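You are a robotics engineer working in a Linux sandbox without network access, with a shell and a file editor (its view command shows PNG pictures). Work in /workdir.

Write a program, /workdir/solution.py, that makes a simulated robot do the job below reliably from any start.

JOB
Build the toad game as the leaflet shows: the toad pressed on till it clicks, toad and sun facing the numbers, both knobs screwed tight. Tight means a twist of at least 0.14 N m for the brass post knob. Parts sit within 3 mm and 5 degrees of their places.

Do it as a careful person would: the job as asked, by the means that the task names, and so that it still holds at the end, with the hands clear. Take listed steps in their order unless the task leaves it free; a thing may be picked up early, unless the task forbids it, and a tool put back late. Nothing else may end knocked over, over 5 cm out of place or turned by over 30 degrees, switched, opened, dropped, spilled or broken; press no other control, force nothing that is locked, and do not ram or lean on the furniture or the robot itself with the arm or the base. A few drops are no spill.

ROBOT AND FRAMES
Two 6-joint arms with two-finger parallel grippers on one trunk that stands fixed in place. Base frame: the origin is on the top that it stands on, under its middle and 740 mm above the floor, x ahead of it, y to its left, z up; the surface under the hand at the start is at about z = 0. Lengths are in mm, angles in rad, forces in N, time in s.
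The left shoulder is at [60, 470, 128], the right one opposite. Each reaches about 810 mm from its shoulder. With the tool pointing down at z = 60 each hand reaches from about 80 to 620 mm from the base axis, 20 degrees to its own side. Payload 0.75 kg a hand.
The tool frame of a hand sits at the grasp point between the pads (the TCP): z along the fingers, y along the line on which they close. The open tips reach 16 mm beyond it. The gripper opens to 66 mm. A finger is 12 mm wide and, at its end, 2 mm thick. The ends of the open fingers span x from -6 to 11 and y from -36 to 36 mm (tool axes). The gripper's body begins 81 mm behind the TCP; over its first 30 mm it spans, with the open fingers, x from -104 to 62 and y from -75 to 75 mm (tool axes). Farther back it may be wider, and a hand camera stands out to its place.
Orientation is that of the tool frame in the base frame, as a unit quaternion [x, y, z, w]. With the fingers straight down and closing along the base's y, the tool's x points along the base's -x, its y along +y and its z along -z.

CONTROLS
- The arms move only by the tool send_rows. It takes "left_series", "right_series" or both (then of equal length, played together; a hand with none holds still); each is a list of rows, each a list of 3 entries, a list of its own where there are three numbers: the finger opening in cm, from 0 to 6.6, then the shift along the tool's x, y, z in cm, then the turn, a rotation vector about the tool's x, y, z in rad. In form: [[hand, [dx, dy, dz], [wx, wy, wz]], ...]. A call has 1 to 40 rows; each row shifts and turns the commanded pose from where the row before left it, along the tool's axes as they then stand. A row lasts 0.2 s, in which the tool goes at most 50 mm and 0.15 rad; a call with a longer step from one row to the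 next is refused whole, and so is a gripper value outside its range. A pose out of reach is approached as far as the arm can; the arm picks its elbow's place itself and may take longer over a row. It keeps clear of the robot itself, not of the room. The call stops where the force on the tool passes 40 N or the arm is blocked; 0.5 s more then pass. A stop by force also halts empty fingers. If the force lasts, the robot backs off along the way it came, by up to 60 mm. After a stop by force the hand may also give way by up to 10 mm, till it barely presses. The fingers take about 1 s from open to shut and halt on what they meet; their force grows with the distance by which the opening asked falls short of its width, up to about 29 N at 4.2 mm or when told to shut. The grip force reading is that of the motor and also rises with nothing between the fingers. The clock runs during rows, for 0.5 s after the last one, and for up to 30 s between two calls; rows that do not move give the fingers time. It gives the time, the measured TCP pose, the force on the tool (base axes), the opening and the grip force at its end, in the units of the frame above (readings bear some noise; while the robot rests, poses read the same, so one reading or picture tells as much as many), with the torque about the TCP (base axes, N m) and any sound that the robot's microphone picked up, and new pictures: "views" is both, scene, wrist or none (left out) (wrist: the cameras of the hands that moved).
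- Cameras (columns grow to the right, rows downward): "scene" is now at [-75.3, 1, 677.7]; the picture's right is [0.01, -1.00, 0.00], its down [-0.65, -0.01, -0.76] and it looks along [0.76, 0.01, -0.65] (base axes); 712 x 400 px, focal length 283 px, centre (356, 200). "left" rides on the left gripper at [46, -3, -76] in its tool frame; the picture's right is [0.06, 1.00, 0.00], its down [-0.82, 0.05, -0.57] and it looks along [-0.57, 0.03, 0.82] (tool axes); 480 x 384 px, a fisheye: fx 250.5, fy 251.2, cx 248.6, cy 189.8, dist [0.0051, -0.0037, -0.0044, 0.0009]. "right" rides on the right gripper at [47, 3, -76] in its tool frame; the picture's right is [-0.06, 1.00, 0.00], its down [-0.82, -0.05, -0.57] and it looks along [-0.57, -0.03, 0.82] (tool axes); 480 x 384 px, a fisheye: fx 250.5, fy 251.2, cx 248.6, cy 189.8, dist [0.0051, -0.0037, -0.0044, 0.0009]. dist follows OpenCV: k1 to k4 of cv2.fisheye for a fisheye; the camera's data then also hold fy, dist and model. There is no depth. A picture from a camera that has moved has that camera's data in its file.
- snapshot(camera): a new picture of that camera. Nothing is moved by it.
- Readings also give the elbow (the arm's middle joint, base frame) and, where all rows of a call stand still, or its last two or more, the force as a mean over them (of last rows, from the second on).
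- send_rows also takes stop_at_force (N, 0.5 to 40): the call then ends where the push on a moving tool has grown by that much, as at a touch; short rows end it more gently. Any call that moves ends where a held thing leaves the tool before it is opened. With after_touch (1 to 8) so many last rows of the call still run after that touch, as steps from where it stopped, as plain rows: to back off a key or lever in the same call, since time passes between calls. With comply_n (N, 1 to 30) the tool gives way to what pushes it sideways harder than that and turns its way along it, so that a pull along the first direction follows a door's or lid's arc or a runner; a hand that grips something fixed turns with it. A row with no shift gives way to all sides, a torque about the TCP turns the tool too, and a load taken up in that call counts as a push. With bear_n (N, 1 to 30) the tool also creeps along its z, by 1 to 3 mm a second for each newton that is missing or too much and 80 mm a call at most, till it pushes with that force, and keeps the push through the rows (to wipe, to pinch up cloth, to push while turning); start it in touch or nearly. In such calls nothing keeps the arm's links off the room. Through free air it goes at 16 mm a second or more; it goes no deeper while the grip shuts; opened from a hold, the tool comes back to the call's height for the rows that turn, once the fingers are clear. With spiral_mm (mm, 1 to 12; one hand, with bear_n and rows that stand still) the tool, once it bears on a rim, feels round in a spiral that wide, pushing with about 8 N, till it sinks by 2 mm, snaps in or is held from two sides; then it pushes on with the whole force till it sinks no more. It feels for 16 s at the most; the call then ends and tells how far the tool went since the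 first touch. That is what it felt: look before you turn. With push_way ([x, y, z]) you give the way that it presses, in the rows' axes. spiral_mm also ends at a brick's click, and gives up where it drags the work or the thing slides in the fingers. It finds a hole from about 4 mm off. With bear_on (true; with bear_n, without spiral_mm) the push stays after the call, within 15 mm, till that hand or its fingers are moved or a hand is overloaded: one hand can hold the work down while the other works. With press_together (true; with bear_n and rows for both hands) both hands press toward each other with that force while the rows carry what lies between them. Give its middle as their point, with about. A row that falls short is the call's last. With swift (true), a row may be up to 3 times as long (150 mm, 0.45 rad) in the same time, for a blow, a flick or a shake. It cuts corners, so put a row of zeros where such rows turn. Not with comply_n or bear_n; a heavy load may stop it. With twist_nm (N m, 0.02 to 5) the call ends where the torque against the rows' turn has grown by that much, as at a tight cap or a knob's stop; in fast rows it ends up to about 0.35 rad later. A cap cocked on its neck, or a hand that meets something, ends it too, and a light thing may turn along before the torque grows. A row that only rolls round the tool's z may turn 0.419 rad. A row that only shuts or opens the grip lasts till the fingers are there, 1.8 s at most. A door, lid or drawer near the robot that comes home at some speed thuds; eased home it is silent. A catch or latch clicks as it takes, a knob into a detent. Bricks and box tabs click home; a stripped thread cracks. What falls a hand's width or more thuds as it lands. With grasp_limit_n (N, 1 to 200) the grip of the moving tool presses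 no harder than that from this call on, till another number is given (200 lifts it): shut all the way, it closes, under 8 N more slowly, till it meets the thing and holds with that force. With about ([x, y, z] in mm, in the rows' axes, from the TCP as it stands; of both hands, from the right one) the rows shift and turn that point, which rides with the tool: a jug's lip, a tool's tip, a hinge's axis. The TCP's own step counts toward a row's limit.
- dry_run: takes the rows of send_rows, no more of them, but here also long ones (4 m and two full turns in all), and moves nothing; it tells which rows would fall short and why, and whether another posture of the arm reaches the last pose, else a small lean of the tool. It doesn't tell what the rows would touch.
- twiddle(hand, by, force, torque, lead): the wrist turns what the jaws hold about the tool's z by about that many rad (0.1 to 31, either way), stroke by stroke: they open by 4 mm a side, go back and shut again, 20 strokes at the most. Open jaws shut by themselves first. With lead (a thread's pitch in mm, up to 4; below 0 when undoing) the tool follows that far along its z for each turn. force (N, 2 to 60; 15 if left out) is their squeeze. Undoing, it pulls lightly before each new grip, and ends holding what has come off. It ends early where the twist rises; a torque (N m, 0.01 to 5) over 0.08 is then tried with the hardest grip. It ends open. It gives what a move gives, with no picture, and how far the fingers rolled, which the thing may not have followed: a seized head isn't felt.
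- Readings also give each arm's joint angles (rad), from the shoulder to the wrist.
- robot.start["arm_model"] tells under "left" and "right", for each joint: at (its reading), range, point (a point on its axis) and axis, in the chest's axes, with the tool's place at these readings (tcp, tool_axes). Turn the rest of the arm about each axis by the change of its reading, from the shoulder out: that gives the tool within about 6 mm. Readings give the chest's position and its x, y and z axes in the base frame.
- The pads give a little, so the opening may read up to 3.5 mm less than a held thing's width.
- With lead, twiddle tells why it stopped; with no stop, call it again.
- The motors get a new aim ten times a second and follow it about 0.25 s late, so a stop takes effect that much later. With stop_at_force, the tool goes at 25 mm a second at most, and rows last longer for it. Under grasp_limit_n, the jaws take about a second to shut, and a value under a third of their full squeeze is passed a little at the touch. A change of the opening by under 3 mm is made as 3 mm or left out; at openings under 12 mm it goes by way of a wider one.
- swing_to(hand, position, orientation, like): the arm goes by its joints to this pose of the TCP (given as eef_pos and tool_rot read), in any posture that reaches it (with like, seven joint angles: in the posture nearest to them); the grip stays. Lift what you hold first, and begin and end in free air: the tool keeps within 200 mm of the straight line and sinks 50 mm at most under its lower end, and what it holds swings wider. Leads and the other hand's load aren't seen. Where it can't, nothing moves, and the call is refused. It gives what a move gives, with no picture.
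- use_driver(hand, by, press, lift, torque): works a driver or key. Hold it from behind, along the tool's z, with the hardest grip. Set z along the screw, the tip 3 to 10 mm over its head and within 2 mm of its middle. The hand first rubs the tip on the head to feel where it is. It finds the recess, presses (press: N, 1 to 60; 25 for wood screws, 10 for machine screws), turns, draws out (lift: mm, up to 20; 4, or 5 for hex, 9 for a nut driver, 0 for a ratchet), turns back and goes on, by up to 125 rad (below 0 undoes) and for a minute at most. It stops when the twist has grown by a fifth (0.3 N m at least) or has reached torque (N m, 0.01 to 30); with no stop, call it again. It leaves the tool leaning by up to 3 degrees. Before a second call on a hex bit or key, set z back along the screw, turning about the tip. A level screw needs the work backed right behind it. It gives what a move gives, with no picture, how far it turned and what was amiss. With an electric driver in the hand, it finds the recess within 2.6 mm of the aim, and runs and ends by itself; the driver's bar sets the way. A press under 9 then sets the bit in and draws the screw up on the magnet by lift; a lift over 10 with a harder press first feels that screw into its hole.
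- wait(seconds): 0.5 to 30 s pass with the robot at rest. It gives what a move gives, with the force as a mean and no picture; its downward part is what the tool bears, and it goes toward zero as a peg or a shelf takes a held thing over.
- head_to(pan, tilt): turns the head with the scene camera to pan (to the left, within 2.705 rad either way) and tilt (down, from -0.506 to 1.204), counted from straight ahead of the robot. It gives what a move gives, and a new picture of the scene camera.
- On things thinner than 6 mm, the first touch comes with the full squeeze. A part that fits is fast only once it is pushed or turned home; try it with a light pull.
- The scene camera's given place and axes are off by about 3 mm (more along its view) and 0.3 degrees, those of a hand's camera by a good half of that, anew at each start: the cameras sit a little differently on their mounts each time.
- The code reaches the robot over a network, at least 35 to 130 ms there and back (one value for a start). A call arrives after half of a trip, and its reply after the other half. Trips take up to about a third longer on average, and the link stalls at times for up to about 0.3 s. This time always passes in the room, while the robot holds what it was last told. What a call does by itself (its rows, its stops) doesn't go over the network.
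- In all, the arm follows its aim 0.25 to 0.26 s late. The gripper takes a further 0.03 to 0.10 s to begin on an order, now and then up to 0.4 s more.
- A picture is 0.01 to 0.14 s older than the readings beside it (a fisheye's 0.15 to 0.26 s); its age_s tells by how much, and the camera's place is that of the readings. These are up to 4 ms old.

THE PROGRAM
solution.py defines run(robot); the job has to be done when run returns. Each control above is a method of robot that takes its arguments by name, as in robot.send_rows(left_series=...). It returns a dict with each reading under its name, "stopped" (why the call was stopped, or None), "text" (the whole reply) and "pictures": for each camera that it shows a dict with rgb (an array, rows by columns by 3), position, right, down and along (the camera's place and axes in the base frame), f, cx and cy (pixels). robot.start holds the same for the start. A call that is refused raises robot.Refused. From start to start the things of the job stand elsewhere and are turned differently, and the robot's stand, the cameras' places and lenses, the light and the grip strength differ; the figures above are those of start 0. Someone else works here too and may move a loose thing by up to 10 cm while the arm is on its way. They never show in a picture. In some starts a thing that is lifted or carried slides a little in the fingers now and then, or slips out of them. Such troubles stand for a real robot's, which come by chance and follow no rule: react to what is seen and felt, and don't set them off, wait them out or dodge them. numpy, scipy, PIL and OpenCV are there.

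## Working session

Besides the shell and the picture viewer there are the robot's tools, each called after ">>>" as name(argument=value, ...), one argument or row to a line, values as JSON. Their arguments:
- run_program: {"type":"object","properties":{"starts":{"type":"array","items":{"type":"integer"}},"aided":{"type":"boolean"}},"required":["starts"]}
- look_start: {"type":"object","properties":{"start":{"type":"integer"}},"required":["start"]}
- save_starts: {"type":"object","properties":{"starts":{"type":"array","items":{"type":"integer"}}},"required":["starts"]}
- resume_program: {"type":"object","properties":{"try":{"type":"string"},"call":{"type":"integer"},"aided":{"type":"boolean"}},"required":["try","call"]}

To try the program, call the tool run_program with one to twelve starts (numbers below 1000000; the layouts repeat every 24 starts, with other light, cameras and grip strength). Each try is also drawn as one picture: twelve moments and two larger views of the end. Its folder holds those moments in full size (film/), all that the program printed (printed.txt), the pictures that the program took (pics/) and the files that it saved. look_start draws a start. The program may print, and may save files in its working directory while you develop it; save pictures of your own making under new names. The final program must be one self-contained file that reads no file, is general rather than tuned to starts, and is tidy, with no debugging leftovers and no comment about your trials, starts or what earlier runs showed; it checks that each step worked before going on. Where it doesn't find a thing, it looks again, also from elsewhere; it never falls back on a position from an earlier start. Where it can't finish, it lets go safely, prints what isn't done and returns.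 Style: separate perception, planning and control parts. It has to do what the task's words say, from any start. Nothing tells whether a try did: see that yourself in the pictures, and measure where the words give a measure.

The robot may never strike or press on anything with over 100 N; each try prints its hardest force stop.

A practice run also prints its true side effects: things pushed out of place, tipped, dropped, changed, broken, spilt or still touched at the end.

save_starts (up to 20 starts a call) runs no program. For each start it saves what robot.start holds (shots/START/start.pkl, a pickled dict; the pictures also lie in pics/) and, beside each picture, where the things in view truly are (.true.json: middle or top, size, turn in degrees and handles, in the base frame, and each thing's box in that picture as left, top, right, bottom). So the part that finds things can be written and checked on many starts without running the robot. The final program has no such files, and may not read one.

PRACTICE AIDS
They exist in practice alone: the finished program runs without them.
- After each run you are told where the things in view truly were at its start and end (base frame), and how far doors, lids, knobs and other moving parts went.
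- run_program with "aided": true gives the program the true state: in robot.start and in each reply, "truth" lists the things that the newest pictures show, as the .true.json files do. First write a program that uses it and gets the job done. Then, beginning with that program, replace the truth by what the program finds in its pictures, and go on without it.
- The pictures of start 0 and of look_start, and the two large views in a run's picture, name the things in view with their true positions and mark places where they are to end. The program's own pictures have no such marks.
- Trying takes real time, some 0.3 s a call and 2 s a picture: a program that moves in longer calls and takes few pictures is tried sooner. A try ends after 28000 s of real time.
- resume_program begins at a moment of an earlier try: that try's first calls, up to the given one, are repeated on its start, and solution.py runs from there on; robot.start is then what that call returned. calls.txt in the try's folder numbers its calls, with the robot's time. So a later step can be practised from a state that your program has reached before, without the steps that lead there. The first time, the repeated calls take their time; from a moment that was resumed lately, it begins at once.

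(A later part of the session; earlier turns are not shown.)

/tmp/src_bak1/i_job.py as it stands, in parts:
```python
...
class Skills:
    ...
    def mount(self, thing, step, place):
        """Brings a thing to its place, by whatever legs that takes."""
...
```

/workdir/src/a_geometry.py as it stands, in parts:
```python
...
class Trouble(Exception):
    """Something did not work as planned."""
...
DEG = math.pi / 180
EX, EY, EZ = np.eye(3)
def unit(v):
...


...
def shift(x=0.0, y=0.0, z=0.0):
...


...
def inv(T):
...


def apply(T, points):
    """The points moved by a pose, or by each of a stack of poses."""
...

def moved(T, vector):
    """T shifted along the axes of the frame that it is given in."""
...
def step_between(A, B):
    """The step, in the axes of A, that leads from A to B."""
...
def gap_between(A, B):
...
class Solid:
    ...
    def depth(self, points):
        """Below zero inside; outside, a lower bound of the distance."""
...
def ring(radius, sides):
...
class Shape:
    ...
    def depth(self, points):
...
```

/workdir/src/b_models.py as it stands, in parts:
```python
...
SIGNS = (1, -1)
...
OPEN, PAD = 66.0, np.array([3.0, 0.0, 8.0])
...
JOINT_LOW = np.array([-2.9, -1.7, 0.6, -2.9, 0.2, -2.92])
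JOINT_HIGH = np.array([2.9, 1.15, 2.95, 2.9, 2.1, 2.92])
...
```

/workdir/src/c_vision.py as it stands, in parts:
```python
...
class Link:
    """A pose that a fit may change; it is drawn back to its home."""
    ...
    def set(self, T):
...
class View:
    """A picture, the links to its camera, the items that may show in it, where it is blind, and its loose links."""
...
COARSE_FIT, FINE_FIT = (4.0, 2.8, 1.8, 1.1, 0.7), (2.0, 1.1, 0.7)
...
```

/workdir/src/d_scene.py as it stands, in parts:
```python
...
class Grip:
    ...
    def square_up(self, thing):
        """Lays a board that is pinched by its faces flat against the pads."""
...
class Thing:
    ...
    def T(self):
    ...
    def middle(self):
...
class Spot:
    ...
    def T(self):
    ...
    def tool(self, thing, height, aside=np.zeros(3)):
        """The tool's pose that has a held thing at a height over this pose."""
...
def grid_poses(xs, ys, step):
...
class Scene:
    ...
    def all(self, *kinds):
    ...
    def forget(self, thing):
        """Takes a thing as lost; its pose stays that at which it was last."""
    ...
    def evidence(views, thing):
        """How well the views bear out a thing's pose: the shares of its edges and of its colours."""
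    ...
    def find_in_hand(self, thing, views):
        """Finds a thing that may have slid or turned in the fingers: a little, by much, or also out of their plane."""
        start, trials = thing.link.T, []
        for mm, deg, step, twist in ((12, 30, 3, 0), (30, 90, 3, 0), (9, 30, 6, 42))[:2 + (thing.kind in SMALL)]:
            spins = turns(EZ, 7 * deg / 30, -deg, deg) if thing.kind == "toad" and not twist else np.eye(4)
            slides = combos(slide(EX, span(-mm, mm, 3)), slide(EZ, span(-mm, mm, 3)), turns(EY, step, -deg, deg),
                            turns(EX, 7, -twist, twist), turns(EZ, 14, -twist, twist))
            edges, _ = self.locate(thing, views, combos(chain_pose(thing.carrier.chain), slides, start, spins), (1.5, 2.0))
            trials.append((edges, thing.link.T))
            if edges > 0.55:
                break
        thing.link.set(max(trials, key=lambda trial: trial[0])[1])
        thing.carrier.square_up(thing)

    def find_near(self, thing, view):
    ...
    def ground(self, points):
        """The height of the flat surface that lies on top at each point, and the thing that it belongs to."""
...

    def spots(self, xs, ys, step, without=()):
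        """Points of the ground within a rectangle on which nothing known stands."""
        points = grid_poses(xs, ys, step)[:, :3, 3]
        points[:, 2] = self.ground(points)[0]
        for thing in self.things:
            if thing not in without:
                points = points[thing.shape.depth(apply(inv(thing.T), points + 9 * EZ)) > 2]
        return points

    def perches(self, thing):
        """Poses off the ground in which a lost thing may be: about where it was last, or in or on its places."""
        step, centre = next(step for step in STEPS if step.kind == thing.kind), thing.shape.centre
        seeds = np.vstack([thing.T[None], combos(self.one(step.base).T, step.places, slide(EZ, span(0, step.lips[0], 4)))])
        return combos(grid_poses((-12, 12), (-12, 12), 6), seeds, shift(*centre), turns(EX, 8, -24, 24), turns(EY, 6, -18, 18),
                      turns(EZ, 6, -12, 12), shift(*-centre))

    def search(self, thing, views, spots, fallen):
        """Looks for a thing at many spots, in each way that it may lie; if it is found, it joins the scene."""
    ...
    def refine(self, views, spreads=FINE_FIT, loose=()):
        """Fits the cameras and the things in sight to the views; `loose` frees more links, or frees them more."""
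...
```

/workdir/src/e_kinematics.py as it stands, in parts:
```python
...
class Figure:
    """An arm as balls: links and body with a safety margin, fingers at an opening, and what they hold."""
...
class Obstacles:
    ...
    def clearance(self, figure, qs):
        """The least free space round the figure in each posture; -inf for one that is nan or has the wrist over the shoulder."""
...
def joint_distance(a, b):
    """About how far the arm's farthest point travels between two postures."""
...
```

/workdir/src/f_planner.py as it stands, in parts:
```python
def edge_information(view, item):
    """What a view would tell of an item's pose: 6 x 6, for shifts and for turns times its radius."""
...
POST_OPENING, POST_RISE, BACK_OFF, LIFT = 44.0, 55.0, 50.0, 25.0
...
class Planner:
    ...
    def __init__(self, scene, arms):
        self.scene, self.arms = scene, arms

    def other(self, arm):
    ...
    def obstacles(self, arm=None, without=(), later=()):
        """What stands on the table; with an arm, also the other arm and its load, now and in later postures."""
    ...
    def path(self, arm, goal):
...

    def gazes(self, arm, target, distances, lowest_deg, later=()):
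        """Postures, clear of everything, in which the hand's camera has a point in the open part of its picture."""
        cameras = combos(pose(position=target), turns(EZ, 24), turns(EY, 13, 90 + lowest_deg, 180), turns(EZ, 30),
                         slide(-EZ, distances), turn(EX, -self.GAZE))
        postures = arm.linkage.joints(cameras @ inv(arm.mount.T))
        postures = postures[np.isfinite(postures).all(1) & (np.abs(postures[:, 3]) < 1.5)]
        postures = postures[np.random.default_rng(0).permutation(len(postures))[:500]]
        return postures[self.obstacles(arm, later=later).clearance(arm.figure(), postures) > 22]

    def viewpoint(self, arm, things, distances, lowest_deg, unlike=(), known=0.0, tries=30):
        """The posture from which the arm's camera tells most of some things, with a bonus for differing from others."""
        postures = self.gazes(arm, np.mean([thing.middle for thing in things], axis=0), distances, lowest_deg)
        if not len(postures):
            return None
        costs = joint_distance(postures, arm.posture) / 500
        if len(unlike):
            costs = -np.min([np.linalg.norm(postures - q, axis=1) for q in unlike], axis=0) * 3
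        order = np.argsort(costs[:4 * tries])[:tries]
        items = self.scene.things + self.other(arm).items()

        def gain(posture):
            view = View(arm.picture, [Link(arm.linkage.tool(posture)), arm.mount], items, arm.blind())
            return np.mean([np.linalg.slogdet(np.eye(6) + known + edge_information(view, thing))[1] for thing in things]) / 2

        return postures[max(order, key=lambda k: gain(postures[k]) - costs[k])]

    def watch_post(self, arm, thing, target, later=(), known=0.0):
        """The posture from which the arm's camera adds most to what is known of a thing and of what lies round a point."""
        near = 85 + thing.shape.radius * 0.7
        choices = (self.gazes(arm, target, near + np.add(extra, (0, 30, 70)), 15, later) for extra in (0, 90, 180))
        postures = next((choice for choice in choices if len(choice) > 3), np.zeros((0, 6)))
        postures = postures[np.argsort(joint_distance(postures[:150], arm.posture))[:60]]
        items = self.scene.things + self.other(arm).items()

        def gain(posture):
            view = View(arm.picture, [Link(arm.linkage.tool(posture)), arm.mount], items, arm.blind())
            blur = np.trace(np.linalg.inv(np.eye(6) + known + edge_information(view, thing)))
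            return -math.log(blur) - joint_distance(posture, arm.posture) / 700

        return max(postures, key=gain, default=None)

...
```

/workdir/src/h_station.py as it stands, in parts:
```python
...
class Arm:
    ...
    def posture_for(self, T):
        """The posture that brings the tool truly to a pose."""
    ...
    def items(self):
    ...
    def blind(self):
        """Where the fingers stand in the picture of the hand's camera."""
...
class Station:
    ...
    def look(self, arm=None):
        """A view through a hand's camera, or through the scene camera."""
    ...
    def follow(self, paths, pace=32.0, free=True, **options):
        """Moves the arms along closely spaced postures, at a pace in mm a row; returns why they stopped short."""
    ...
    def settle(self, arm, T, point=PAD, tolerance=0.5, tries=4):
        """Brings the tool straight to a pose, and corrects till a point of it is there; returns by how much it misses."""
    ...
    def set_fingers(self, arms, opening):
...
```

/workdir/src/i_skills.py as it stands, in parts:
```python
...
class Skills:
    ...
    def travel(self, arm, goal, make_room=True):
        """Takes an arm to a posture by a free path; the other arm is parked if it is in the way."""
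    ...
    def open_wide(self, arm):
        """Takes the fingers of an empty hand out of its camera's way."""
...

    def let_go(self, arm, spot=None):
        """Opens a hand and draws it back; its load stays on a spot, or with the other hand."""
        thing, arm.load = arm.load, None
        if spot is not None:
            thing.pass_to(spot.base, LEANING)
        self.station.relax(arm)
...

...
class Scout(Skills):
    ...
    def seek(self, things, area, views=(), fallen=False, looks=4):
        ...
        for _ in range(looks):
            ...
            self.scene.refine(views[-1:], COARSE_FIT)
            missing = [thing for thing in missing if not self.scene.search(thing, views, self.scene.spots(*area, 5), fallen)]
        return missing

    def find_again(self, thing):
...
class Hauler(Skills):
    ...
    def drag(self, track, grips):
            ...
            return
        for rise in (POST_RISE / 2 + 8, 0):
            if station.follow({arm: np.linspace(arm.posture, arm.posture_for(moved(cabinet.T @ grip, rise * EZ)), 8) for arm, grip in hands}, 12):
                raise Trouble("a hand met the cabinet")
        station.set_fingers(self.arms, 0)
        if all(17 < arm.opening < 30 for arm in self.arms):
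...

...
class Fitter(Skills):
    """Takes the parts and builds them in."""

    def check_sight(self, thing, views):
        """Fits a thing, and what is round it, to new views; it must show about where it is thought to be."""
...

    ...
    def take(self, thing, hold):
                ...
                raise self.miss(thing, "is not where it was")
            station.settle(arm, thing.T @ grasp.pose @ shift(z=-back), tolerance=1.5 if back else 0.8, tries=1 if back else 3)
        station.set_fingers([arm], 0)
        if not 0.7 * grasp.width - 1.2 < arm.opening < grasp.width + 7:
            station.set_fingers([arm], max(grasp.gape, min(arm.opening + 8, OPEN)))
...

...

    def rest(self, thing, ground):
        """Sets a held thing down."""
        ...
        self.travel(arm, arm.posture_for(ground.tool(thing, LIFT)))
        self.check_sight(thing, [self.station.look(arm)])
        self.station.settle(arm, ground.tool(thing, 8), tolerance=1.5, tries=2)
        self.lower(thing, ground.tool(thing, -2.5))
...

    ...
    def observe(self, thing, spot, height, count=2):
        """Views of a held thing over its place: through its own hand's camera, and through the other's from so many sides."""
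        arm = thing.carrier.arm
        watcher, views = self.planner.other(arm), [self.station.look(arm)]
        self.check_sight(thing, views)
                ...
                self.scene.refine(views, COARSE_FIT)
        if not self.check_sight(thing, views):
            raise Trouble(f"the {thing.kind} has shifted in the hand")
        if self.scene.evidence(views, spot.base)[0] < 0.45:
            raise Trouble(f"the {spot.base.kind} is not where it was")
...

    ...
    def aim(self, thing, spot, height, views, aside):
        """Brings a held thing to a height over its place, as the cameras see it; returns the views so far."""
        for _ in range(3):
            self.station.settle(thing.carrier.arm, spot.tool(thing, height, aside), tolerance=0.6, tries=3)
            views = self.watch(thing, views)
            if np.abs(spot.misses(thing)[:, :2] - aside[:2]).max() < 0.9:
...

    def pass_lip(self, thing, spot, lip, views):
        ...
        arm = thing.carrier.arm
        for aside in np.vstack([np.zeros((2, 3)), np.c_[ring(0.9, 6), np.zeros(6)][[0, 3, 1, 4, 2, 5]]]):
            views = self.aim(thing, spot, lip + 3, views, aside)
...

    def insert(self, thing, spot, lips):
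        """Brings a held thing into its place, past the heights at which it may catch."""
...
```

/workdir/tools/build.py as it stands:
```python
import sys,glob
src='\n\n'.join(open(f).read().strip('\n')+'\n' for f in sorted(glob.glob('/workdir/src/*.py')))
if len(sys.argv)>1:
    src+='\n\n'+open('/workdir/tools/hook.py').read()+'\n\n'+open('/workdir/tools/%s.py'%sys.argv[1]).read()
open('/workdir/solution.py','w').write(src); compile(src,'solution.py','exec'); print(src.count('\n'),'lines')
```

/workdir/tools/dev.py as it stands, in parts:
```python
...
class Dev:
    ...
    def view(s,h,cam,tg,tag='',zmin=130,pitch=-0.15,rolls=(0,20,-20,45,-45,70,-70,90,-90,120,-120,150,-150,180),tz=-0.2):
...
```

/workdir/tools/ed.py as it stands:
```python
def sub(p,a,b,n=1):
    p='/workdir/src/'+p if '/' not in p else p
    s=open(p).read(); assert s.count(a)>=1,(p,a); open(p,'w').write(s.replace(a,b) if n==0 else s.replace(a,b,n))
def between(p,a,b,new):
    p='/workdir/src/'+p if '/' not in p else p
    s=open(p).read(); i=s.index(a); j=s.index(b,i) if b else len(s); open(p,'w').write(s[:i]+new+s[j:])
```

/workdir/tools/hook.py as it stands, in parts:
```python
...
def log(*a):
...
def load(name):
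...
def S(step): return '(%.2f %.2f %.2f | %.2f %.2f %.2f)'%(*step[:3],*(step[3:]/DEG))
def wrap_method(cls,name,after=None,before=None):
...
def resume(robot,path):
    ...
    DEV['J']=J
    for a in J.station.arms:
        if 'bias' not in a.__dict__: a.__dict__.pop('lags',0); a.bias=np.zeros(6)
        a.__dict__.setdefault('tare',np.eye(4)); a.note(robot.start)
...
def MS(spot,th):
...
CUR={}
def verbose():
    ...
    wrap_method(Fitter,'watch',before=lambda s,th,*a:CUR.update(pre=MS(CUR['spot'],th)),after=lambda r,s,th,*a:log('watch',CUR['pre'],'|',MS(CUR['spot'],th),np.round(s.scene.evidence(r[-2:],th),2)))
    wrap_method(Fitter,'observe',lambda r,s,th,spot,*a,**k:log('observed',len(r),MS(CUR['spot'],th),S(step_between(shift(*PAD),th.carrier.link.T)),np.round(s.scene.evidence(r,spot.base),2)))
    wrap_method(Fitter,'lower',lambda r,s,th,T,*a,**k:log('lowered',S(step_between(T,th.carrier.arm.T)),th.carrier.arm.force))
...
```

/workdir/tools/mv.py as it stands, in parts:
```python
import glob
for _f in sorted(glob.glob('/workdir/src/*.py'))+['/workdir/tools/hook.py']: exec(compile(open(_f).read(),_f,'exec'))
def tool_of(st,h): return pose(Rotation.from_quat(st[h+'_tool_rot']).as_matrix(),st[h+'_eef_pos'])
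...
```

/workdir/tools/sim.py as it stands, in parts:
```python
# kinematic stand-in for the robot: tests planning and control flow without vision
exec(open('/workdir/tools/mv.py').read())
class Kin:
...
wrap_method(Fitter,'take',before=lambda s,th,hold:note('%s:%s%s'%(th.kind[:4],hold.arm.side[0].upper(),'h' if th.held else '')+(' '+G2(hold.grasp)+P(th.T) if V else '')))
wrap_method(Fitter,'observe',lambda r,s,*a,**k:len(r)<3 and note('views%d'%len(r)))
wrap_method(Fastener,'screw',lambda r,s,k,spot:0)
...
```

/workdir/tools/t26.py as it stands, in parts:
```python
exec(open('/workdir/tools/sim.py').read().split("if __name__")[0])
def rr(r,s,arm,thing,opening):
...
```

```bash
cd /workdir; grep -n "spots(" src/*.py | cut -c1-150; python3 - <<'E'
import sys; sys.path.insert(0,'/workdir/tools')
from ed import *
f='d_scene.py'
between(f,'    def spots(self','    def perches','''    def spots(self, xs, ys, step):
        """Points of the ground within a rectangle on which nothing known stands, and the leaflet does not lie."""
        points = grid_poses(xs, ys, step)[:, :3, 3]
        points[:, 2] = self.ground(points)[0]
        for thing in self.things:
            height, room = (0, 18) if thing.kind == "leaflet" else (9, 2)
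            points = points[thing.shape.depth(apply(inv(thing.T), points + height * EZ)) > room]
        return points

''')
sub(f,'''        start, trials = thing.link.T, []
        for mm, deg, step, twist''','''        start = thing.link.T
        trials = [(self.evidence(views, thing)[0] + 0.08, start)]
        for mm, deg, step, twist''')
sub(f,'''            if edges > 0.55:
                break
        thing.link.set(max(trials, key=lambda trial: trial[0])[1])
        thing.carrier.square_up(thing)
''','''            if max(trial[0] for trial in trials) > 0.66:
                break
        best = max(trials, key=lambda trial: trial[0])[1]
        thing.link.set(best)
        if best is not start:
            thing.carrier.square_up(thing)
''')
f='f_planner.py'
sub(f,'self.scene, self.arms = scene, arms\n','self.scene, self.arms, self.random = scene, arms, np.random.default_rng(0)\n')
sub(f,'np.random.default_rng(0).permutation','self.random.permutation')
between(f,'    def watch_post(','        items = self.scene.things + self.other(arm).items()\n\n        def gain(posture):\n            view = View(arm.picture, [Link(arm.linkage.tool(posture)), arm.mount], items, arm.blind())\n            blur','''    def watch_post(self, arm, thing, target, views, later=()):
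        """The posture, on another side of a point than earlier views, from which the arm's camera adds most to them about a thing."""
        near = 85 + thing.shape.radius * 0.7
        choices = (self.gazes(arm, target, near + np.add(extra, (0, 30, 70)), 15, later) for extra in (0, 90, 180))
        postures = next((choice for choice in choices if len(choice) > 3), None)
        if postures is None:
            return None
        sides = unit(apply(arm.linkage.tool(postures), [arm.mount.T[:3, 3]])[:, 0] - target)
        likeness = np.max([sides @ unit(view.T[:3, 3] - target) for view in views], axis=0)
        postures = postures[likeness <= max(math.cos(30 * DEG), np.sort(likeness)[:8].max())]
        postures = postures[np.argsort(joint_distance(postures[:150], arm.posture))[:50]]
        known = sum(edge_information(view, thing) for view in views)
''')
sub(f,'return max(postures, key=gain, default=None)','return max(postures, key=gain)')
sub(f,'''    def gazes(self''','''    def has_room(self, arm, T):
        """Whether an arm gets to a pose without touching anything but with its load."""
        posture = arm.posture_for(T)
        within = np.all((posture > JOINT_LOW - 0.05) & (posture < JOINT_HIGH + 0.05))
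        return within and self.obstacles().clearance(Figure(arm.linkage, arm.opening), posture)[0] > -1.5

    def gazes(self''')
f='i_skills.py'
sub(f,'''    def let_go(self, arm, spot=None):''','''    def look_at(self, arm, thing, target, views, later=()):
        """Adds a view of a thing, from a new side of a point, to earlier ones, if the arm gets there."""
        self.open_wide(arm)
        posture = self.planner.watch_post(arm, thing, target, views, later)
        if posture is not None:
            self.travel(arm, posture, make_room=not thing.held)
            views.append(self.station.look(arm))
            self.scene.refine(views, COARSE_FIT)

    def let_go(self, arm, spot=None):''')
sub(f,'''            missing = [thing for thing in missing if not self.scene.search(thing, views, self.scene.spots(*area, 5), fallen)]
        return missing
''','''            missing = [thing for thing in missing if not self.discover(thing, area, views, fallen)]
        return missing

    def discover(self, thing, area, views, fallen):
        """Searches views for a thing; one that may lie anyhow has to show in a close view too."""
        found = self.scene.search(thing, views, self.scene.spots(*area, 5), fallen)
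        if found and fallen:
            try:
                self.look_at(self.arms[int(thing.middle[1] < 0)], thing, thing.middle, views)
            finally:
                self.scene.forget(thing)
            found = self.scene.search(thing, views, self.scene.spots(*area, 5), fallen)
        return found
''')
sub(f,'''        for rise in (POST_RISE / 2 + 8, 0):
            if station.follow({arm: np.linspace(arm.posture, arm.posture_for(moved(cabinet.T @ grip, rise * EZ)), 8) for arm, grip in hands}, 12):
                raise Trouble("a hand met the cabinet")
''','''        for rise in (POST_RISE - 5, POST_RISE - 15, 0):
            goals = {arm: arm.posture_for(moved(cabinet.T @ grip, rise * EZ)) for arm, grip in hands}
            stopped = station.follow({arm: np.linspace(arm.posture, goal, 8) for arm, goal in goals.items()}, 12)
            if stopped or rise == 0 and any(gap_between(arm.linkage.tool(goal), arm.linkage.tool(arm.posture))[0] > 8 for arm, goal in goals.items()):
                raise Trouble("a hand met the cabinet")
''')
sub(f,'''            station.settle(arm, thing.T @ grasp.pose @ shift(z=-back), tolerance=1.5 if back else 0.8, tries=1 if back else 3)
        station.set_fingers([arm], 0)
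''','''            miss = station.settle(arm, thing.T @ grasp.pose @ shift(z=-back), tolerance=1.5 if back else 0.8, tries=1 if back else 3)
        if miss > 4:
            raise Trouble(f"the hand did not get round the {thing.kind}")
        station.set_fingers([arm], 0)
''')
sub(f,'''        self.check_sight(thing, [self.station.look(arm)])
        self.station.settle(arm, ground.tool(thing, 8)''','''        self.observe(thing, ground, LIFT, count=1)
        self.check_room(thing, ground)
        self.station.settle(arm, ground.tool(thing, 8)''')
sub(f,'''    def rest(self, thing, ground):''','''    def check_room(self, thing, spot):
        """Makes sure that the hand can still bring a thing, as it now sits in the fingers, down on a spot."""
        if not self.planner.has_room(thing.carrier.arm, spot.tool(thing, 0)):
            raise Trouble(f"the {thing.kind} sits askew in the hand")

    def rest(self, thing, ground):''')
between(f,'        watcher, views = self.planner.other(arm), [self.station.look(arm)]','        if not self.check_sight(thing, views):\n            raise Trouble(f"the {thing.kind} has shifted in the hand")\n        if self.scene.evidence(views, spot.base)','''        views = [self.station.look(arm)]
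        self.check_sight(thing, views)
        for _ in range(count):
            self.look_at(self.planner.other(arm), thing, apply(spot.T, height * EZ), views, [arm.posture_for(spot.tool(thing, 0))])
''')
sub(f,'if self.scene.evidence(views, spot.base)[0] < 0.45:','if spot.base is not None and self.scene.evidence(views, spot.base)[0] < 0.45:')
sub(f,'''        for _ in range(3):
            self.station.settle(thing.carrier.arm, spot.tool(thing, height, aside)''','''        for _ in range(3):
            self.check_room(thing, spot)
            self.station.settle(thing.carrier.arm, spot.tool(thing, height, aside)''')
sub(f,'for aside in np.vstack([np.zeros((2, 3)), np.c_[ring(0.9, 6), np.zeros(6)][[0, 3, 1, 4, 2, 5]]]):','for aside in self.ASIDES:')
sub(f,'''    """Takes the parts and builds them in."""
''','''    """Takes the parts and builds them in."""
    ASIDES = np.array([(0, 0, 0)] * 2 + [(side * x, side * y, 0) for x, y in ((0, 0.9), (0.9, 0.4), (0, 1.8), (1.8, -0.4)) for side in SIGNS])
''')
sub('tools/hook.py',"    for a in J.station.arms:\n        if 'bias'","    J.planner.__dict__.setdefault('random',np.random.default_rng(0))\n    for a in J.station.arms:\n        if 'bias'")
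sub('tools/hook.py',"wrap_method(Fitter,'observe',lambda r,s,th,spot,*a,**k:log('observed',len(r),MS(CUR['spot'],th),S(step_between(shift(*PAD),th.carrier.link.T)),np.round(s.scene.evidence(r,spot.base),2)))",
"wrap_method(Fitter,'observe',lambda r,s,th,spot,*a,**k:log('observed',len(r),MS(spot,th),S(step_between(shift(*PAD),th.carrier.link.T)),spot.base and np.round(s.scene.evidence(r,spot.base),2)))")
sub('tools/sim.py',"len(r)<3 and note","len(r)<1+k.get('count',2) and note")
E
python3 tools/sim.py 4 & python3 tools/sim.py 10; wait
```

```text
src/d_scene.py:219:    def spots(self, xs, ys, step, without=()):
src/i_skills.py:66:            near = [view for view in views if view.shows_well(self.scene.spots(*area, 20)).mean() > 0.2]
src/i_skills.py:113:        views, missing, unseen = list(views), list(things), self.scene.spots(*area, 20)
src/i_skills.py:117:            unseen = unseen if len(unseen) > 5 else self.scene.spots(*area, 20)
src/i_skills.py:126:            missing = [thing for thing in missing if not self.scene.search(thing, views, self.scene.spots(*area, 5), fallen)]
10 [430.  50.] pull16/c28 pull18/c29 divi:L divi:L deck:R knob:R knob:L views1 toad:R whee:R brid:L brid:L sun :L side:L side:L side:Rh knob:L knob:R | calls 612 pics 202 t 1018 cpu 81 
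4 [440.  55.] pull24/c7 pull25/c3 pull10/c0 divi:L divi:L deck:R knob:R knob:L toad:R whee:R whee:L brid:L brid:L sun :L side:L side:L side:Rh knob:L room3.0 knob:R room2.5 | calls 643 pics 211 t 1064 cpu 99 
```

```bash
cd /workdir; ls; ls runs | tail -5; wc -l src/*; cat tools/x_full.py; python3 tools/build.py x_full
```

```text
pics
runs
shots
solution.py
src
start0
tools
view
038_start97
039_start100
039_start106
040_start100
041_start100
   300 src/a_geometry.py
   206 src/b_models.py
   376 src/c_vision.py
   324 src/d_scene.py
   149 src/e_kinematics.py
   227 src/f_planner.py
   243 src/g_routes.py
   274 src/h_station.py
   473 src/i_skills.py
   122 src/j_job.py
  2694 total
verbose(); Job.ATTEMPTS=4
@guarded
def run(robot): finish(fresh(robot))
2875 lines
```

```bash
cd /workdir; cat src/h_station.py
```

```text
# =============================================================================
# CONTROL: the arms and cameras
# =============================================================================
class Arm:
    """One arm: its readings, what is believed of its true pose, and what it holds.

    The true pose follows from the read joint angles, their constant errors, and a drift that holds
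    near the posture in which it was last seen. Postures are true joint angles.
    """
    # In rad: for each 100 mm of the hand's lever about a joint, and the least friction.
    SAG, DRAG, FRICTION = 1e-3 * np.array([(0, 4.1, 2.0, 9.0, 4.0, 0), (0, 2.6, 2.0, 0, 0, 0), (2.6, 4.0, 3.0, 2.0, 2.2, 2.5)])
    DRIFT_MM, DRIFT_DEG, DRIFT_REACH, DRIFT_SHARED = 2.0, 0.5, 350.0, 45.0

    def __init__(self, side, start):
        self.side = side
        self.linkage = Linkage(np.add(start["chest position"], start["arm_model"][side]["point"][1]))
        self.errors = [Link(np.eye(4)) for _ in JOINT_AXES]
        self.picture, self.commanded, self.adrift = Picture(start["pictures"][side]), self.reported(start), True
        self.nominal_mount = inv(self.commanded) @ self.picture.reported
        self.mount, self.drift = Link(self.nominal_mount), Link(np.eye(4))
        self.bias, self.ways = np.zeros(6), np.zeros(6)
        self.read, self.drift_origin, self.anchor = np.zeros(6), np.zeros(6), (np.zeros(6), np.eye(4))
        self.asked, self.load, self.tare, self._blinds = OPEN, None, np.eye(4), {}
        self.note(start)

    def reported(self, reply):
        return pose(Rotation.from_quat(reply[self.side + "_tool_rot"]).as_matrix(), reply[self.side + "_eef_pos"])

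    def note(self, reply):
        self.opening, self.force = reply[self.side + "_grip_width"], np.array(reply[self.side + "_force"])
        self.reading = self.reported(reply)
        self.twist = -self.reading[:3, 2] @ reply[self.side + "_ft_torque"]
        self.note_pose(self.reading @ self.tare)

    def note_picture(self, picture):
        """The camera's place is given more finely than the tool's, so later readings are counted from it."""
        self.tare = inv(self.reading) @ picture.reported @ inv(self.nominal_mount)
        self.note_pose(self.reading @ self.tare)

    def note_pose(self, T):
        read = self.linkage.joints(T, limited=False)
        if joint_distance(read, self.read) < 0.15:
            return
        drift, self.read = self.drift_at(read + self.offsets), read
        if joint_distance(self.posture, self.drift_origin) > self.DRIFT_SHARED:
            self.drift, self.drift_origin = Link(drift), self.posture
        joints = [Link(length @ turn(axis, angle)) for length, axis, angle in zip(self.linkage.lengths, JOINT_AXES, self.linkage.signs * read)]
        self.chain = [*itertools.chain(*zip(joints, self.errors)), Link(shift(z=HAND)), self.drift]

    @property
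    def offsets(self):
        return self.linkage.signs * [rotvec(link.T) @ axis for link, axis in zip(self.errors, JOINT_AXES)]

    @property
    def posture(self):
        return self.read + self.offsets

    @property
    def T(self):
        return chain_pose(self.chain)

    def _kept(self, posture):
        return math.exp(-(joint_distance(posture, self.anchor[0]) / self.DRIFT_REACH) ** 2)

    def drift_at(self, posture):
        if self.drift.covariance.any():
            self.anchor = (self.posture, self.drift.T)
        return blend(np.eye(4), self.anchor[1], self._kept(posture))

    @property
    def free(self):
        doubt = math.sqrt(1 - 0.85 * self._kept(self.posture) ** 2) if not self.drift.covariance.any() else 1.0
        return {self.drift: (self.DRIFT_MM * doubt, self.DRIFT_DEG * doubt)}

    def posture_for(self, T):
        """The posture that brings the tool truly to a pose."""
        rough = self.linkage.joints(T, limited=False)
        return self.linkage.joints(T @ inv(self.drift_at(rough)), limited=False)

    def figure(self, without=()):
        opening = max(self.opening, self.asked)
        if self.load is None or self.load in without:
            return Figure(self.linkage, opening)
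        return Figure(self.linkage, opening, self.load.shape, self.load.in_hand)

    def items(self):
        hand = hand_shape(2 * round(self.opening / 2))
        return [Item(UPPER_ARM_SHAPE, self.chain[:4]), Item(FOREARM_SHAPE, self.chain[:6]), Item(hand, self.chain)]

    def blind(self):
        """Where the fingers stand in the picture of the hand's camera."""
        key = round(self.opening)
        if key not in self._blinds:
            fingers = Item(Shape(finger_solids(key), 8.0), [])
            depth = View(self.picture, [self.mount]).depth_map([fingers], step=2)
            self._blinds[key] = cv2.dilate(np.isfinite(depth).astype(np.uint8), np.ones((9, 9), np.uint8))
        return self._blinds[key]

    def lags(self, postures):
        """How far gravity draws each joint beyond its command, and how far friction holds it back."""
        frames = self.linkage.frames(postures)
        hand = frames[5][..., :3, 3] + 70 * frames[5][..., :3, 2]
        levers = self.linkage.signs * np.stack([np.sum(np.cross(EZ, hand - T[..., :3, 3]) * (T[..., :3, :3] @ axis), axis=-1)
                                                for T, axis in zip(frames, JOINT_AXES)], axis=-1) / 100
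        return self.SAG * levers + self.bias, np.maximum(self.DRAG * np.abs(levers), self.FRICTION)

    @property
    def slack(self):
        """The joint angles to command so that the arm stays where it is without strain."""
        return self.read - self.lags(self.read)[0]

    def commands(self, postures):
        """The poses to command so that the joints, which lag by their friction, pass through these postures."""
        lag = self.read - self.linkage.joints(self.commanded, limited=False)
        rest, self.ways, course = self.read, np.zeros(6), []
        for goal, sag, friction in zip(postures - self.offsets, *self.lags(postures)):
            moving = np.abs(goal - rest) * JOINT_WEIGHT > 0.15
            self.ways = np.where(moving, np.sign(goal - rest), self.ways)
            lag = np.where(moving, sag - self.ways * friction, lag)
            rest = np.where(moving, goal, rest)
            course.append(rest - lag)
        return self.linkage.tool(np.array(course))

    def learn(self, goal):
        """Corrects the joints' lags by how far a free move has missed its goal."""
        self.bias = self.bias + 0.25 * np.clip(self.posture - goal, -0.007, 0.007) * np.abs(self.ways)


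def eased(effort):
    """The shares of a move that are done after each row, for a move that would take so many rows at full pace."""
    count = max(1, math.floor(effort))
    while True:
        k = np.arange(count)
        speeds = np.minimum(1, np.minimum(k + 1, count - k) / 3)
        if speeds.sum() >= effort:
            return np.cumsum(speeds) / speeds.sum()
        count += 1


class Station:
    """The robot: it plays motions and takes views."""
    MM_PER_RAD, CALM_S = 290.0, 0.5

    def __init__(self, robot, scene):
        self.robot, self.scene = robot, scene
        self.arms = [Arm(side, robot.start) for side in ("left", "right")]
        self.head, self.whites, self.swaying, self.sounds = Link(np.eye(4)), {}, False, ""

    def order(self, control, **arguments):
        """Calls a control of the robot and notes its readings."""
        try:
            reply = getattr(self.robot, control)(**arguments)
        except self.robot.Refused as refusal:
            raise Trouble(f"the robot refused {control}: {refusal}") from None
        self.swaying = True
        self.sounds += "".join(line for line in reply["text"].splitlines() if line.startswith("heard"))
        for arm in self.arms:
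            arm.note(reply)
        return reply

    def check_loads(self):
        """Notices when the fingers have lost what they held."""
        for arm in self.arms:
            thing = arm.load
            if thing is not None and thing.held and thing.carrier.arm is arm and arm.opening < 0.4 * thing.carrier.width:
                self.scene.forget(thing)
                arm.load = None
                raise Trouble(f"the {thing.kind} slipped out of the {arm.side} hand")

    def look(self, arm=None):
        """A view through a hand's camera, or through the scene camera."""
        camera = "scene" if arm is None else arm.side
        if self.swaying or any(other.load for other in self.arms):
            self.order("wait", seconds=self.CALM_S)
            self.swaying = False
            self.check_loads()
        picture = Picture(self.robot.snapshot(camera=camera)["pictures"][camera])
        if arm is not None:
            arm.note_picture(picture)
        items = [thing.as_now() for thing in self.scene.things]
        items += [item for other in self.arms if other is not arm for item in other.items()]
        if arm is None:
            view = View(picture, [Link(picture.reported), Link(self.head.T)], items)
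            view.free = {view.chain[1]: (1.0, 0.1)}
        else:
            view = View(picture, arm.chain + [arm.mount], items, arm.blind(), arm.free)
        picture.white = self.whites.get(camera, picture.white)
        self.scene.balance(view)
        self.whites[camera] = picture.white
        return view

    def play(self, courses, **options):
        """Commands the arms through poses, one a row if they are near enough; returns why they stopped short, if they did."""
        def steps(arm, poses):
            return np.round([step_between(A, B) for A, B in zip([arm.commanded, *poses], poses)], 9)

        def rows_needed(step):
            return int(max(norm(step[:3]) / 49, norm(step[3:]) / (0.147 if step[:5].any() else 0.415))) + 1

        counts = np.max([[rows_needed(step) for step in steps(arm, course)] for arm, course in courses.items()], axis=0)
        series = {arm: steps(arm, [blend(A, B, (k + 1) / count) for A, B, count in zip([arm.commanded, *course], course, counts)
                                   for k in range(count)]) for arm, course in courses.items()}
        for first in range(0, counts.sum(), 40):
            rows = {arm.side + "_series": [[arm.asked / 10, (step[:3] / 10).tolist(), step[3:].tolist()] for step in rows[first:first + 40]]
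                    for arm, rows in series.items()}
            reply = self.order("send_rows", **rows, **options)
            if reply["stopped"]:
                break
        for arm, course in courses.items():
            arm.commanded, arm.adrift = (arm.reported(reply), True) if reply["stopped"] else (course[-1], arm.adrift)
        self.check_loads()
        return reply["stopped"]

    def roll(self, arm, angle, pace, **options):
        """Turns a hand about its own axis, at a pace in rad a row; returns why it stopped short, if it did."""
        angles = np.linspace(0, angle, math.ceil(abs(angle) / pace) + 1)[1:]
        return self.play({arm: arm.commanded @ turn(EZ, angles)}, **options)

    def recentre(self, arm):
        """Makes the commanded pose known again; the hand has to be in free air."""
        goal = arm.slack
        T = arm.linkage.tool(goal)
        arm.adrift = False
        self.order("swing_to", hand=arm.side, position=T[:3, 3].tolist(), like=np.insert(goal, 2, 0).tolist(),
                   orientation=Rotation.from_matrix(T[:3, :3]).as_quat().tolist())
        arm.commanded = T

    def follow(self, paths, pace=32.0, free=True, **options):
        """Moves the arms along closely spaced postures, at a pace in mm a row; returns why they stopped short."""
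        efforts = []
        for arm, path in paths.items():
            tools = arm.linkage.tool(path)
            angles = Rotation.from_matrix((inv(tools[:-1]) @ tools[1:])[:, :3, :3]).magnitude()
            efforts += [np.linalg.norm(np.diff(tools[:, :3, 3], axis=0), axis=1), angles * self.MM_PER_RAD]
        marks = np.r_[0, np.cumsum(np.max(efforts, axis=0) + 1e-6)] / pace
        times = eased(marks[-1]) * marks[-1]
        courses = {arm: arm.commands(np.array([np.interp(times, marks, joint) for joint in path.T]).T) for arm, path in paths.items()}
        stopped = self.play(courses, **options)
        for arm, path in paths.items() if free and not stopped else ():
            arm.learn(path[-1])
        return stopped

    def line(self, arm, T):
        """Postures along which the tool goes straight from where it is to a pose."""
        distance, angle = gap_between(arm.T, T)
        start, goal = arm.linkage.tool(arm.posture), arm.linkage.tool(arm.posture_for(T))
        shares = np.linspace(0, 1, 2 + int(max(distance, angle * self.MM_PER_RAD) / 5))
        return arm.linkage.joints(np.array([blend(start, goal, share) for share in shares]), limited=False)

    def settle(self, arm, T, point=PAD, tolerance=0.5, tries=4):
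        """Brings the tool straight to a pose, and corrects till a point of it is there; returns by how much it misses."""
        for attempt in range(tries + 1):
            miss = max(norm(apply(arm.T, point) - apply(T, point)), 60 * gap_between(arm.T, T)[1])
            if miss < tolerance or attempt == tries:
                return miss
            if self.follow({arm: self.line(arm, T)}, pace=16.0):
                raise Trouble(f"the {arm.side} hand met something")

    def relax(self, arm):
        """Takes the strain off a hand that presses on something, without moving it."""
        if arm.adrift:
            self.recentre(arm)
        else:
            self.play({arm: [arm.linkage.tool(arm.slack)]})

    def bear(self, arm, force, rows=10, **options):
        """Pushes straight down with a force."""
        self.play({arm: [arm.commanded] * rows}, bear_n=force, push_way=(-arm.T[2, :3]).tolist(), **options)
        arm.adrift = True

    def set_fingers(self, arms, opening):
        for arm in arms:
            arm.asked = opening
        self.play({arm: [arm.commanded] for arm in arms})
```

>>> run_program(
  starts=[130],
  aided=true,
)

```text
start 130: the program ran to its end; ended at 762 s after 423 calls; force stops 0; side effects: none; picture: runs/042_start130/film.png
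truly, at the start (base frame, mm): toad game cabinet middle [471.0, 37.0, 59.0], turned 177.0 degrees; cream sun board middle [413.0, 345.0, 58.0], turned 84.0 degrees; red side board middle [458.0, 340.0, 32.0], turned 84.0 degrees; red side board middle [504.0, 335.0, 32.0], turned 84.0 degrees; pale divider middle [550.0, 330.0, 28.0], turned 84.0 degrees; pale divider middle [595.0, 325.0, 28.0], turned 84.0 degrees; green deck middle [446.0, -231.0, 40.0], turned 88.0 degrees; yellow paddle wheel middle [594.0, -278.0, 16.0], turned -179.0 degrees; chrome bridge middle [641.0, 259.0, 23.0], turned 84.0 degrees; chrome bridge middle [678.0, 342.0, 22.0], turned -24.0 degrees; brass toad middle [598.0, -154.0, 34.0], turned 88.0 degrees; brass post knob middle [613.0, -404.0, 9.0], turned 81.0 degrees; brass post knob middle [560.0, -404.0, 9.0], turned 16.0 degrees; toad game leaflet middle [200.0, 82.0, 133.0], turned 94.0 degrees; grey parts tray middle [496.0, -233.0, 12.0], turned 88.0 degrees
truly, at the end (base frame, mm): toad game cabinet middle [422.0, 56.0, 59.0], turned 92.0 degrees; cream sun board middle [422.0, 357.0, 58.0], turned 83.0 degrees; red side board middle [468.0, 352.0, 32.0], turned 83.0 degrees; red side board middle [513.0, 347.0, 32.0], turned 83.0 degrees; pale divider middle [421.0, 91.0, 33.0], turned -178.0 degrees; pale divider middle [423.0, 21.0, 33.0], turned -178.0 degrees; green deck middle [422.0, 57.0, 75.0], turned 92.0 degrees; yellow paddle wheel middle [588.0, -292.0, 16.0], turned -178.0 degrees; chrome bridge middle [648.0, 271.0, 23.0], turned 83.0 degrees; chrome bridge middle [683.0, 350.0, 22.0], turned -39.0 degrees; brass toad middle [589.0, -169.0, 34.0], turned 89.0 degrees; brass post knob middle [241.0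, -199.0, 9.0], turned -81.0 degrees; brass post knob middle [560.0, -404.0, 9.0], turned 16.0 degrees; grey parts tray middle [545.0, 350.0, 10.0], turned 83.0 degrees; grey parts tray middle [488.0, -254.0, 12.0], turned 89.0 degrees; toad game leaflet middle [200.0, 82.0, 133.0], turned 94.0 degrees
[338] Trouble: there is no way to bring the knob to its place.
[364] Trouble: the knob sits askew in the hand.
[382] Trouble: there is no way to bring the knob to its place.
[408] Trouble: the knob sits askew in the hand.
[408] Stopped there were too many troubles with one step
[423] open {'toad': 1, 'wheel': 1, 'bridge': 2, 'sun board': 1, 'side board': 2, 'knob': 2} calls 423 t 762 real 1003
```

>>> run_program(
  starts=[124],
  aided=true,
)

```text
start 124: the program ran to its end; ended at 1681 s after 1074 calls; force stops 0; side effects: none; picture: runs/043_start124/film.png
truly, at the start (base frame, mm): toad game cabinet middle [577.0, 58.0, 59.0], turned -85.0 degrees; cream sun board middle [398.0, 355.0, 58.0], turned 90.0 degrees; red side board middle [444.0, 355.0, 32.0], turned 90.0 degrees; red side board middle [490.0, 355.0, 32.0], turned 90.0 degrees; pale divider middle [536.0, 355.0, 28.0], turned 90.0 degrees; pale divider middle [582.0, 355.0, 28.0], turned 90.0 degrees; green deck middle [470.0, -245.0, 40.0], turned 90.0 degrees; yellow paddle wheel middle [616.0, -283.0, 16.0], turned -71.0 degrees; chrome bridge middle [635.0, 295.0, 23.0], turned 90.0 degrees; chrome bridge middle [716.0, 344.0, 7.0], turned 75.0 degrees; brass toad middle [619.0, -163.0, 34.0], turned 90.0 degrees; brass post knob middle [590.0, -345.0, 14.0], turned 90.0 degrees; brass post knob middle [539.0, -396.0, 9.0], turned -7.0 degrees; toad game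 leaflet middle [195.0, 38.0, 133.0], turned 79.0 degrees; grey parts tray middle [520.0, -245.0, 12.0], turned 90.0 degrees; grey parts tray middle [520.0, 355.0, 10.0], turned 90.0 degrees
truly, at the end (base frame, mm): toad game cabinet middle [436.0, 58.0, 59.0], turned 90.0 degrees; cream sun board middle [337.0, 57.0, 119.0], turned 90.0 degrees; red side board middle [436.0, 180.0, 93.0], turned 0.0 degrees; red side board middle [435.0, -64.0, 93.0], turned 0.0 degrees; pale divider middle [436.0, 93.0, 33.0], turned 180.0 degrees; green deck middle [437.0, 57.0, 75.0], turned 90.0 degrees; yellow paddle wheel middle [482.0, 56.0, 84.0], turned -90.0 degrees; chrome bridge middle [482.0, 127.0, 84.0], turned 90.0 degrees; chrome bridge middle [482.0, -13.0, 84.0], turned 90.0 degrees; brass toad middle [410.0, 57.0, 95.0], turned 90.0 degrees; brass post knob middle [335.0, 182.0, 115.0], turned 28.0 degrees; brass post knob middle [336.0, -67.0, 115.0], turned -79.0 degrees; grey parts tray middle [519.0, 355.0, 10.0], turned 90.0 degrees; grey parts tray middle [525.0, -256.0, 12.0], turned 90.0 degrees
[448] Trouble: the hand did not get round the wheel.
[801] Trouble: the knob sits askew in the hand.
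[1074] open {} calls 1074 t 1681 real 2240
```

```bash
cd /workdir; ls -la --time-style=full-iso runs/042* runs/043* | head -40
```

```text
runs/042_start130:
total 232864
drwxr-xr-x  4 agent agent    4096 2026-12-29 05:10:19.080543614 +0000 .
drwxr-xr-x 52 agent agent    4096 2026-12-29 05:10:46.196544910 +0000 ..
-rw-r--r--  1 agent agent 1135972 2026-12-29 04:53:11.171251783 +0000 c0.pkl
-rw-r--r--  1 agent agent 1147843 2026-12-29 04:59:55.525088766 +0000 c147.pkl
-rw-r--r--  1 agent agent 1147686 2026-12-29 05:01:46.158023802 +0000 c211.pkl
-rw-r--r--  1 agent agent 1147522 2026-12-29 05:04:20.260866263 +0000 c309.pkl
-rw-r--r--  1 agent agent 1148162 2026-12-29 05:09:25.332490944 +0000 c408.pkl
-rw-r--r--  1 agent agent 1147794 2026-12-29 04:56:26.156052542 +0000 c46.pkl
-rw-r--r--  1 agent agent 1147949 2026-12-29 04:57:55.740899984 +0000 c82.pkl
-rw-r--r--  1 agent agent    8554 1970-01-01 00:00:00.000000000 +0000 calls.txt
drwxr-xr-x  2 agent agent    4096 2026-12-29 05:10:19.048543612 +0000 film
-rw-r--r--  1 agent agent 1539660 1970-01-01 00:00:00.000000000 +0000 film.png
-rw-r--r--  1 agent agent   15307 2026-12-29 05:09:54.060542418 +0000 log.txt
drwxr-xr-x  2 agent agent   12288 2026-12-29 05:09:38.857833248 +0000 pics
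-rw-r--r--  1 agent agent     397 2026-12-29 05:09:54.060542418 +0000 printed.txt
-rw-r--r--  1 agent agent  151248 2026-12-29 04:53:09.499004151 +0000 solution.py
-rw-r--r--  1 agent agent  918536 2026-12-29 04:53:51.237533086 +0000 v003.pkl
-rw-r--r--  1 agent agent 1536910 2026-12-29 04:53:51.292496392 +0000 v003.png
-rw-r--r--  1 agent agent  603870 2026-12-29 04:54:06.545443167 +0000 v007.pkl
-rw-r--r--  1 agent agent  962836 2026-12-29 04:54:06.576497122 +0000 v007.png
-rw-r--r--  1 agent agent  603870 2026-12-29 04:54:18.634850071 +0000 v011.pkl
-rw-r--r--  1 agent agent 1012599 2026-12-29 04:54:18.664497700 +0000 v011.png
-rw-r--r--  1 agent agent  603870 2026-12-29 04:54:25.554809453 +0000 v014.pkl
-rw-r--r--  1 agent agent  969633 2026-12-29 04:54:25.584498031 +0000 v014.png
-rw-r--r--  1 agent agent  603870 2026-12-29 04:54:38.889010372 +0000 v018.pkl
-rw-r--r--  1 agent agent 1025650 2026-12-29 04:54:38.920498668 +0000 v018.png
-rw-r--r--  1 agent agent  603870 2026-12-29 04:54:58.127647490 +0000 v021.pkl
-rw-r--r--  1 agent agent  991284 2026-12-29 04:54:58.156499588 +0000 v021.png
-rw-r--r--  1 agent agent  603870 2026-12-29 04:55:19.283442785 +0000 v025.pkl
-rw-r--r--  1 agent agent  938259 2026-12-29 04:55:19.320500600 +0000 v025.png
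-rw-r--r--  1 agent agent  603870 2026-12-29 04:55:30.812448524 +0000 v028.pkl
-rw-r--r--  1 agent agent  988742 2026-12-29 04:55:30.844501151 +0000 v028.png
-rw-r--r--  1 agent agent  603870 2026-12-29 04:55:46.388501894 +0000 v032.pkl
-rw-r--r--  1 agent agent  941044 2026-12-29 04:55:46.420501895 +0000 v032.png
-rw-r--r--  1 agent agent  606836 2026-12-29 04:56:08.872502969 +0000 v036.pkl
-rw-r--r--  1 agent agent  850021 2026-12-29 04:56:08.900502970 +0000 v036.png
-rw-r--r--  1 agent agent  606836 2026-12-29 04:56:36.677034880 +0000 v039.pkl
-rw-r--r--  1 agent agent  847394 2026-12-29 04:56:36.700504299 +0000 v039.png
```

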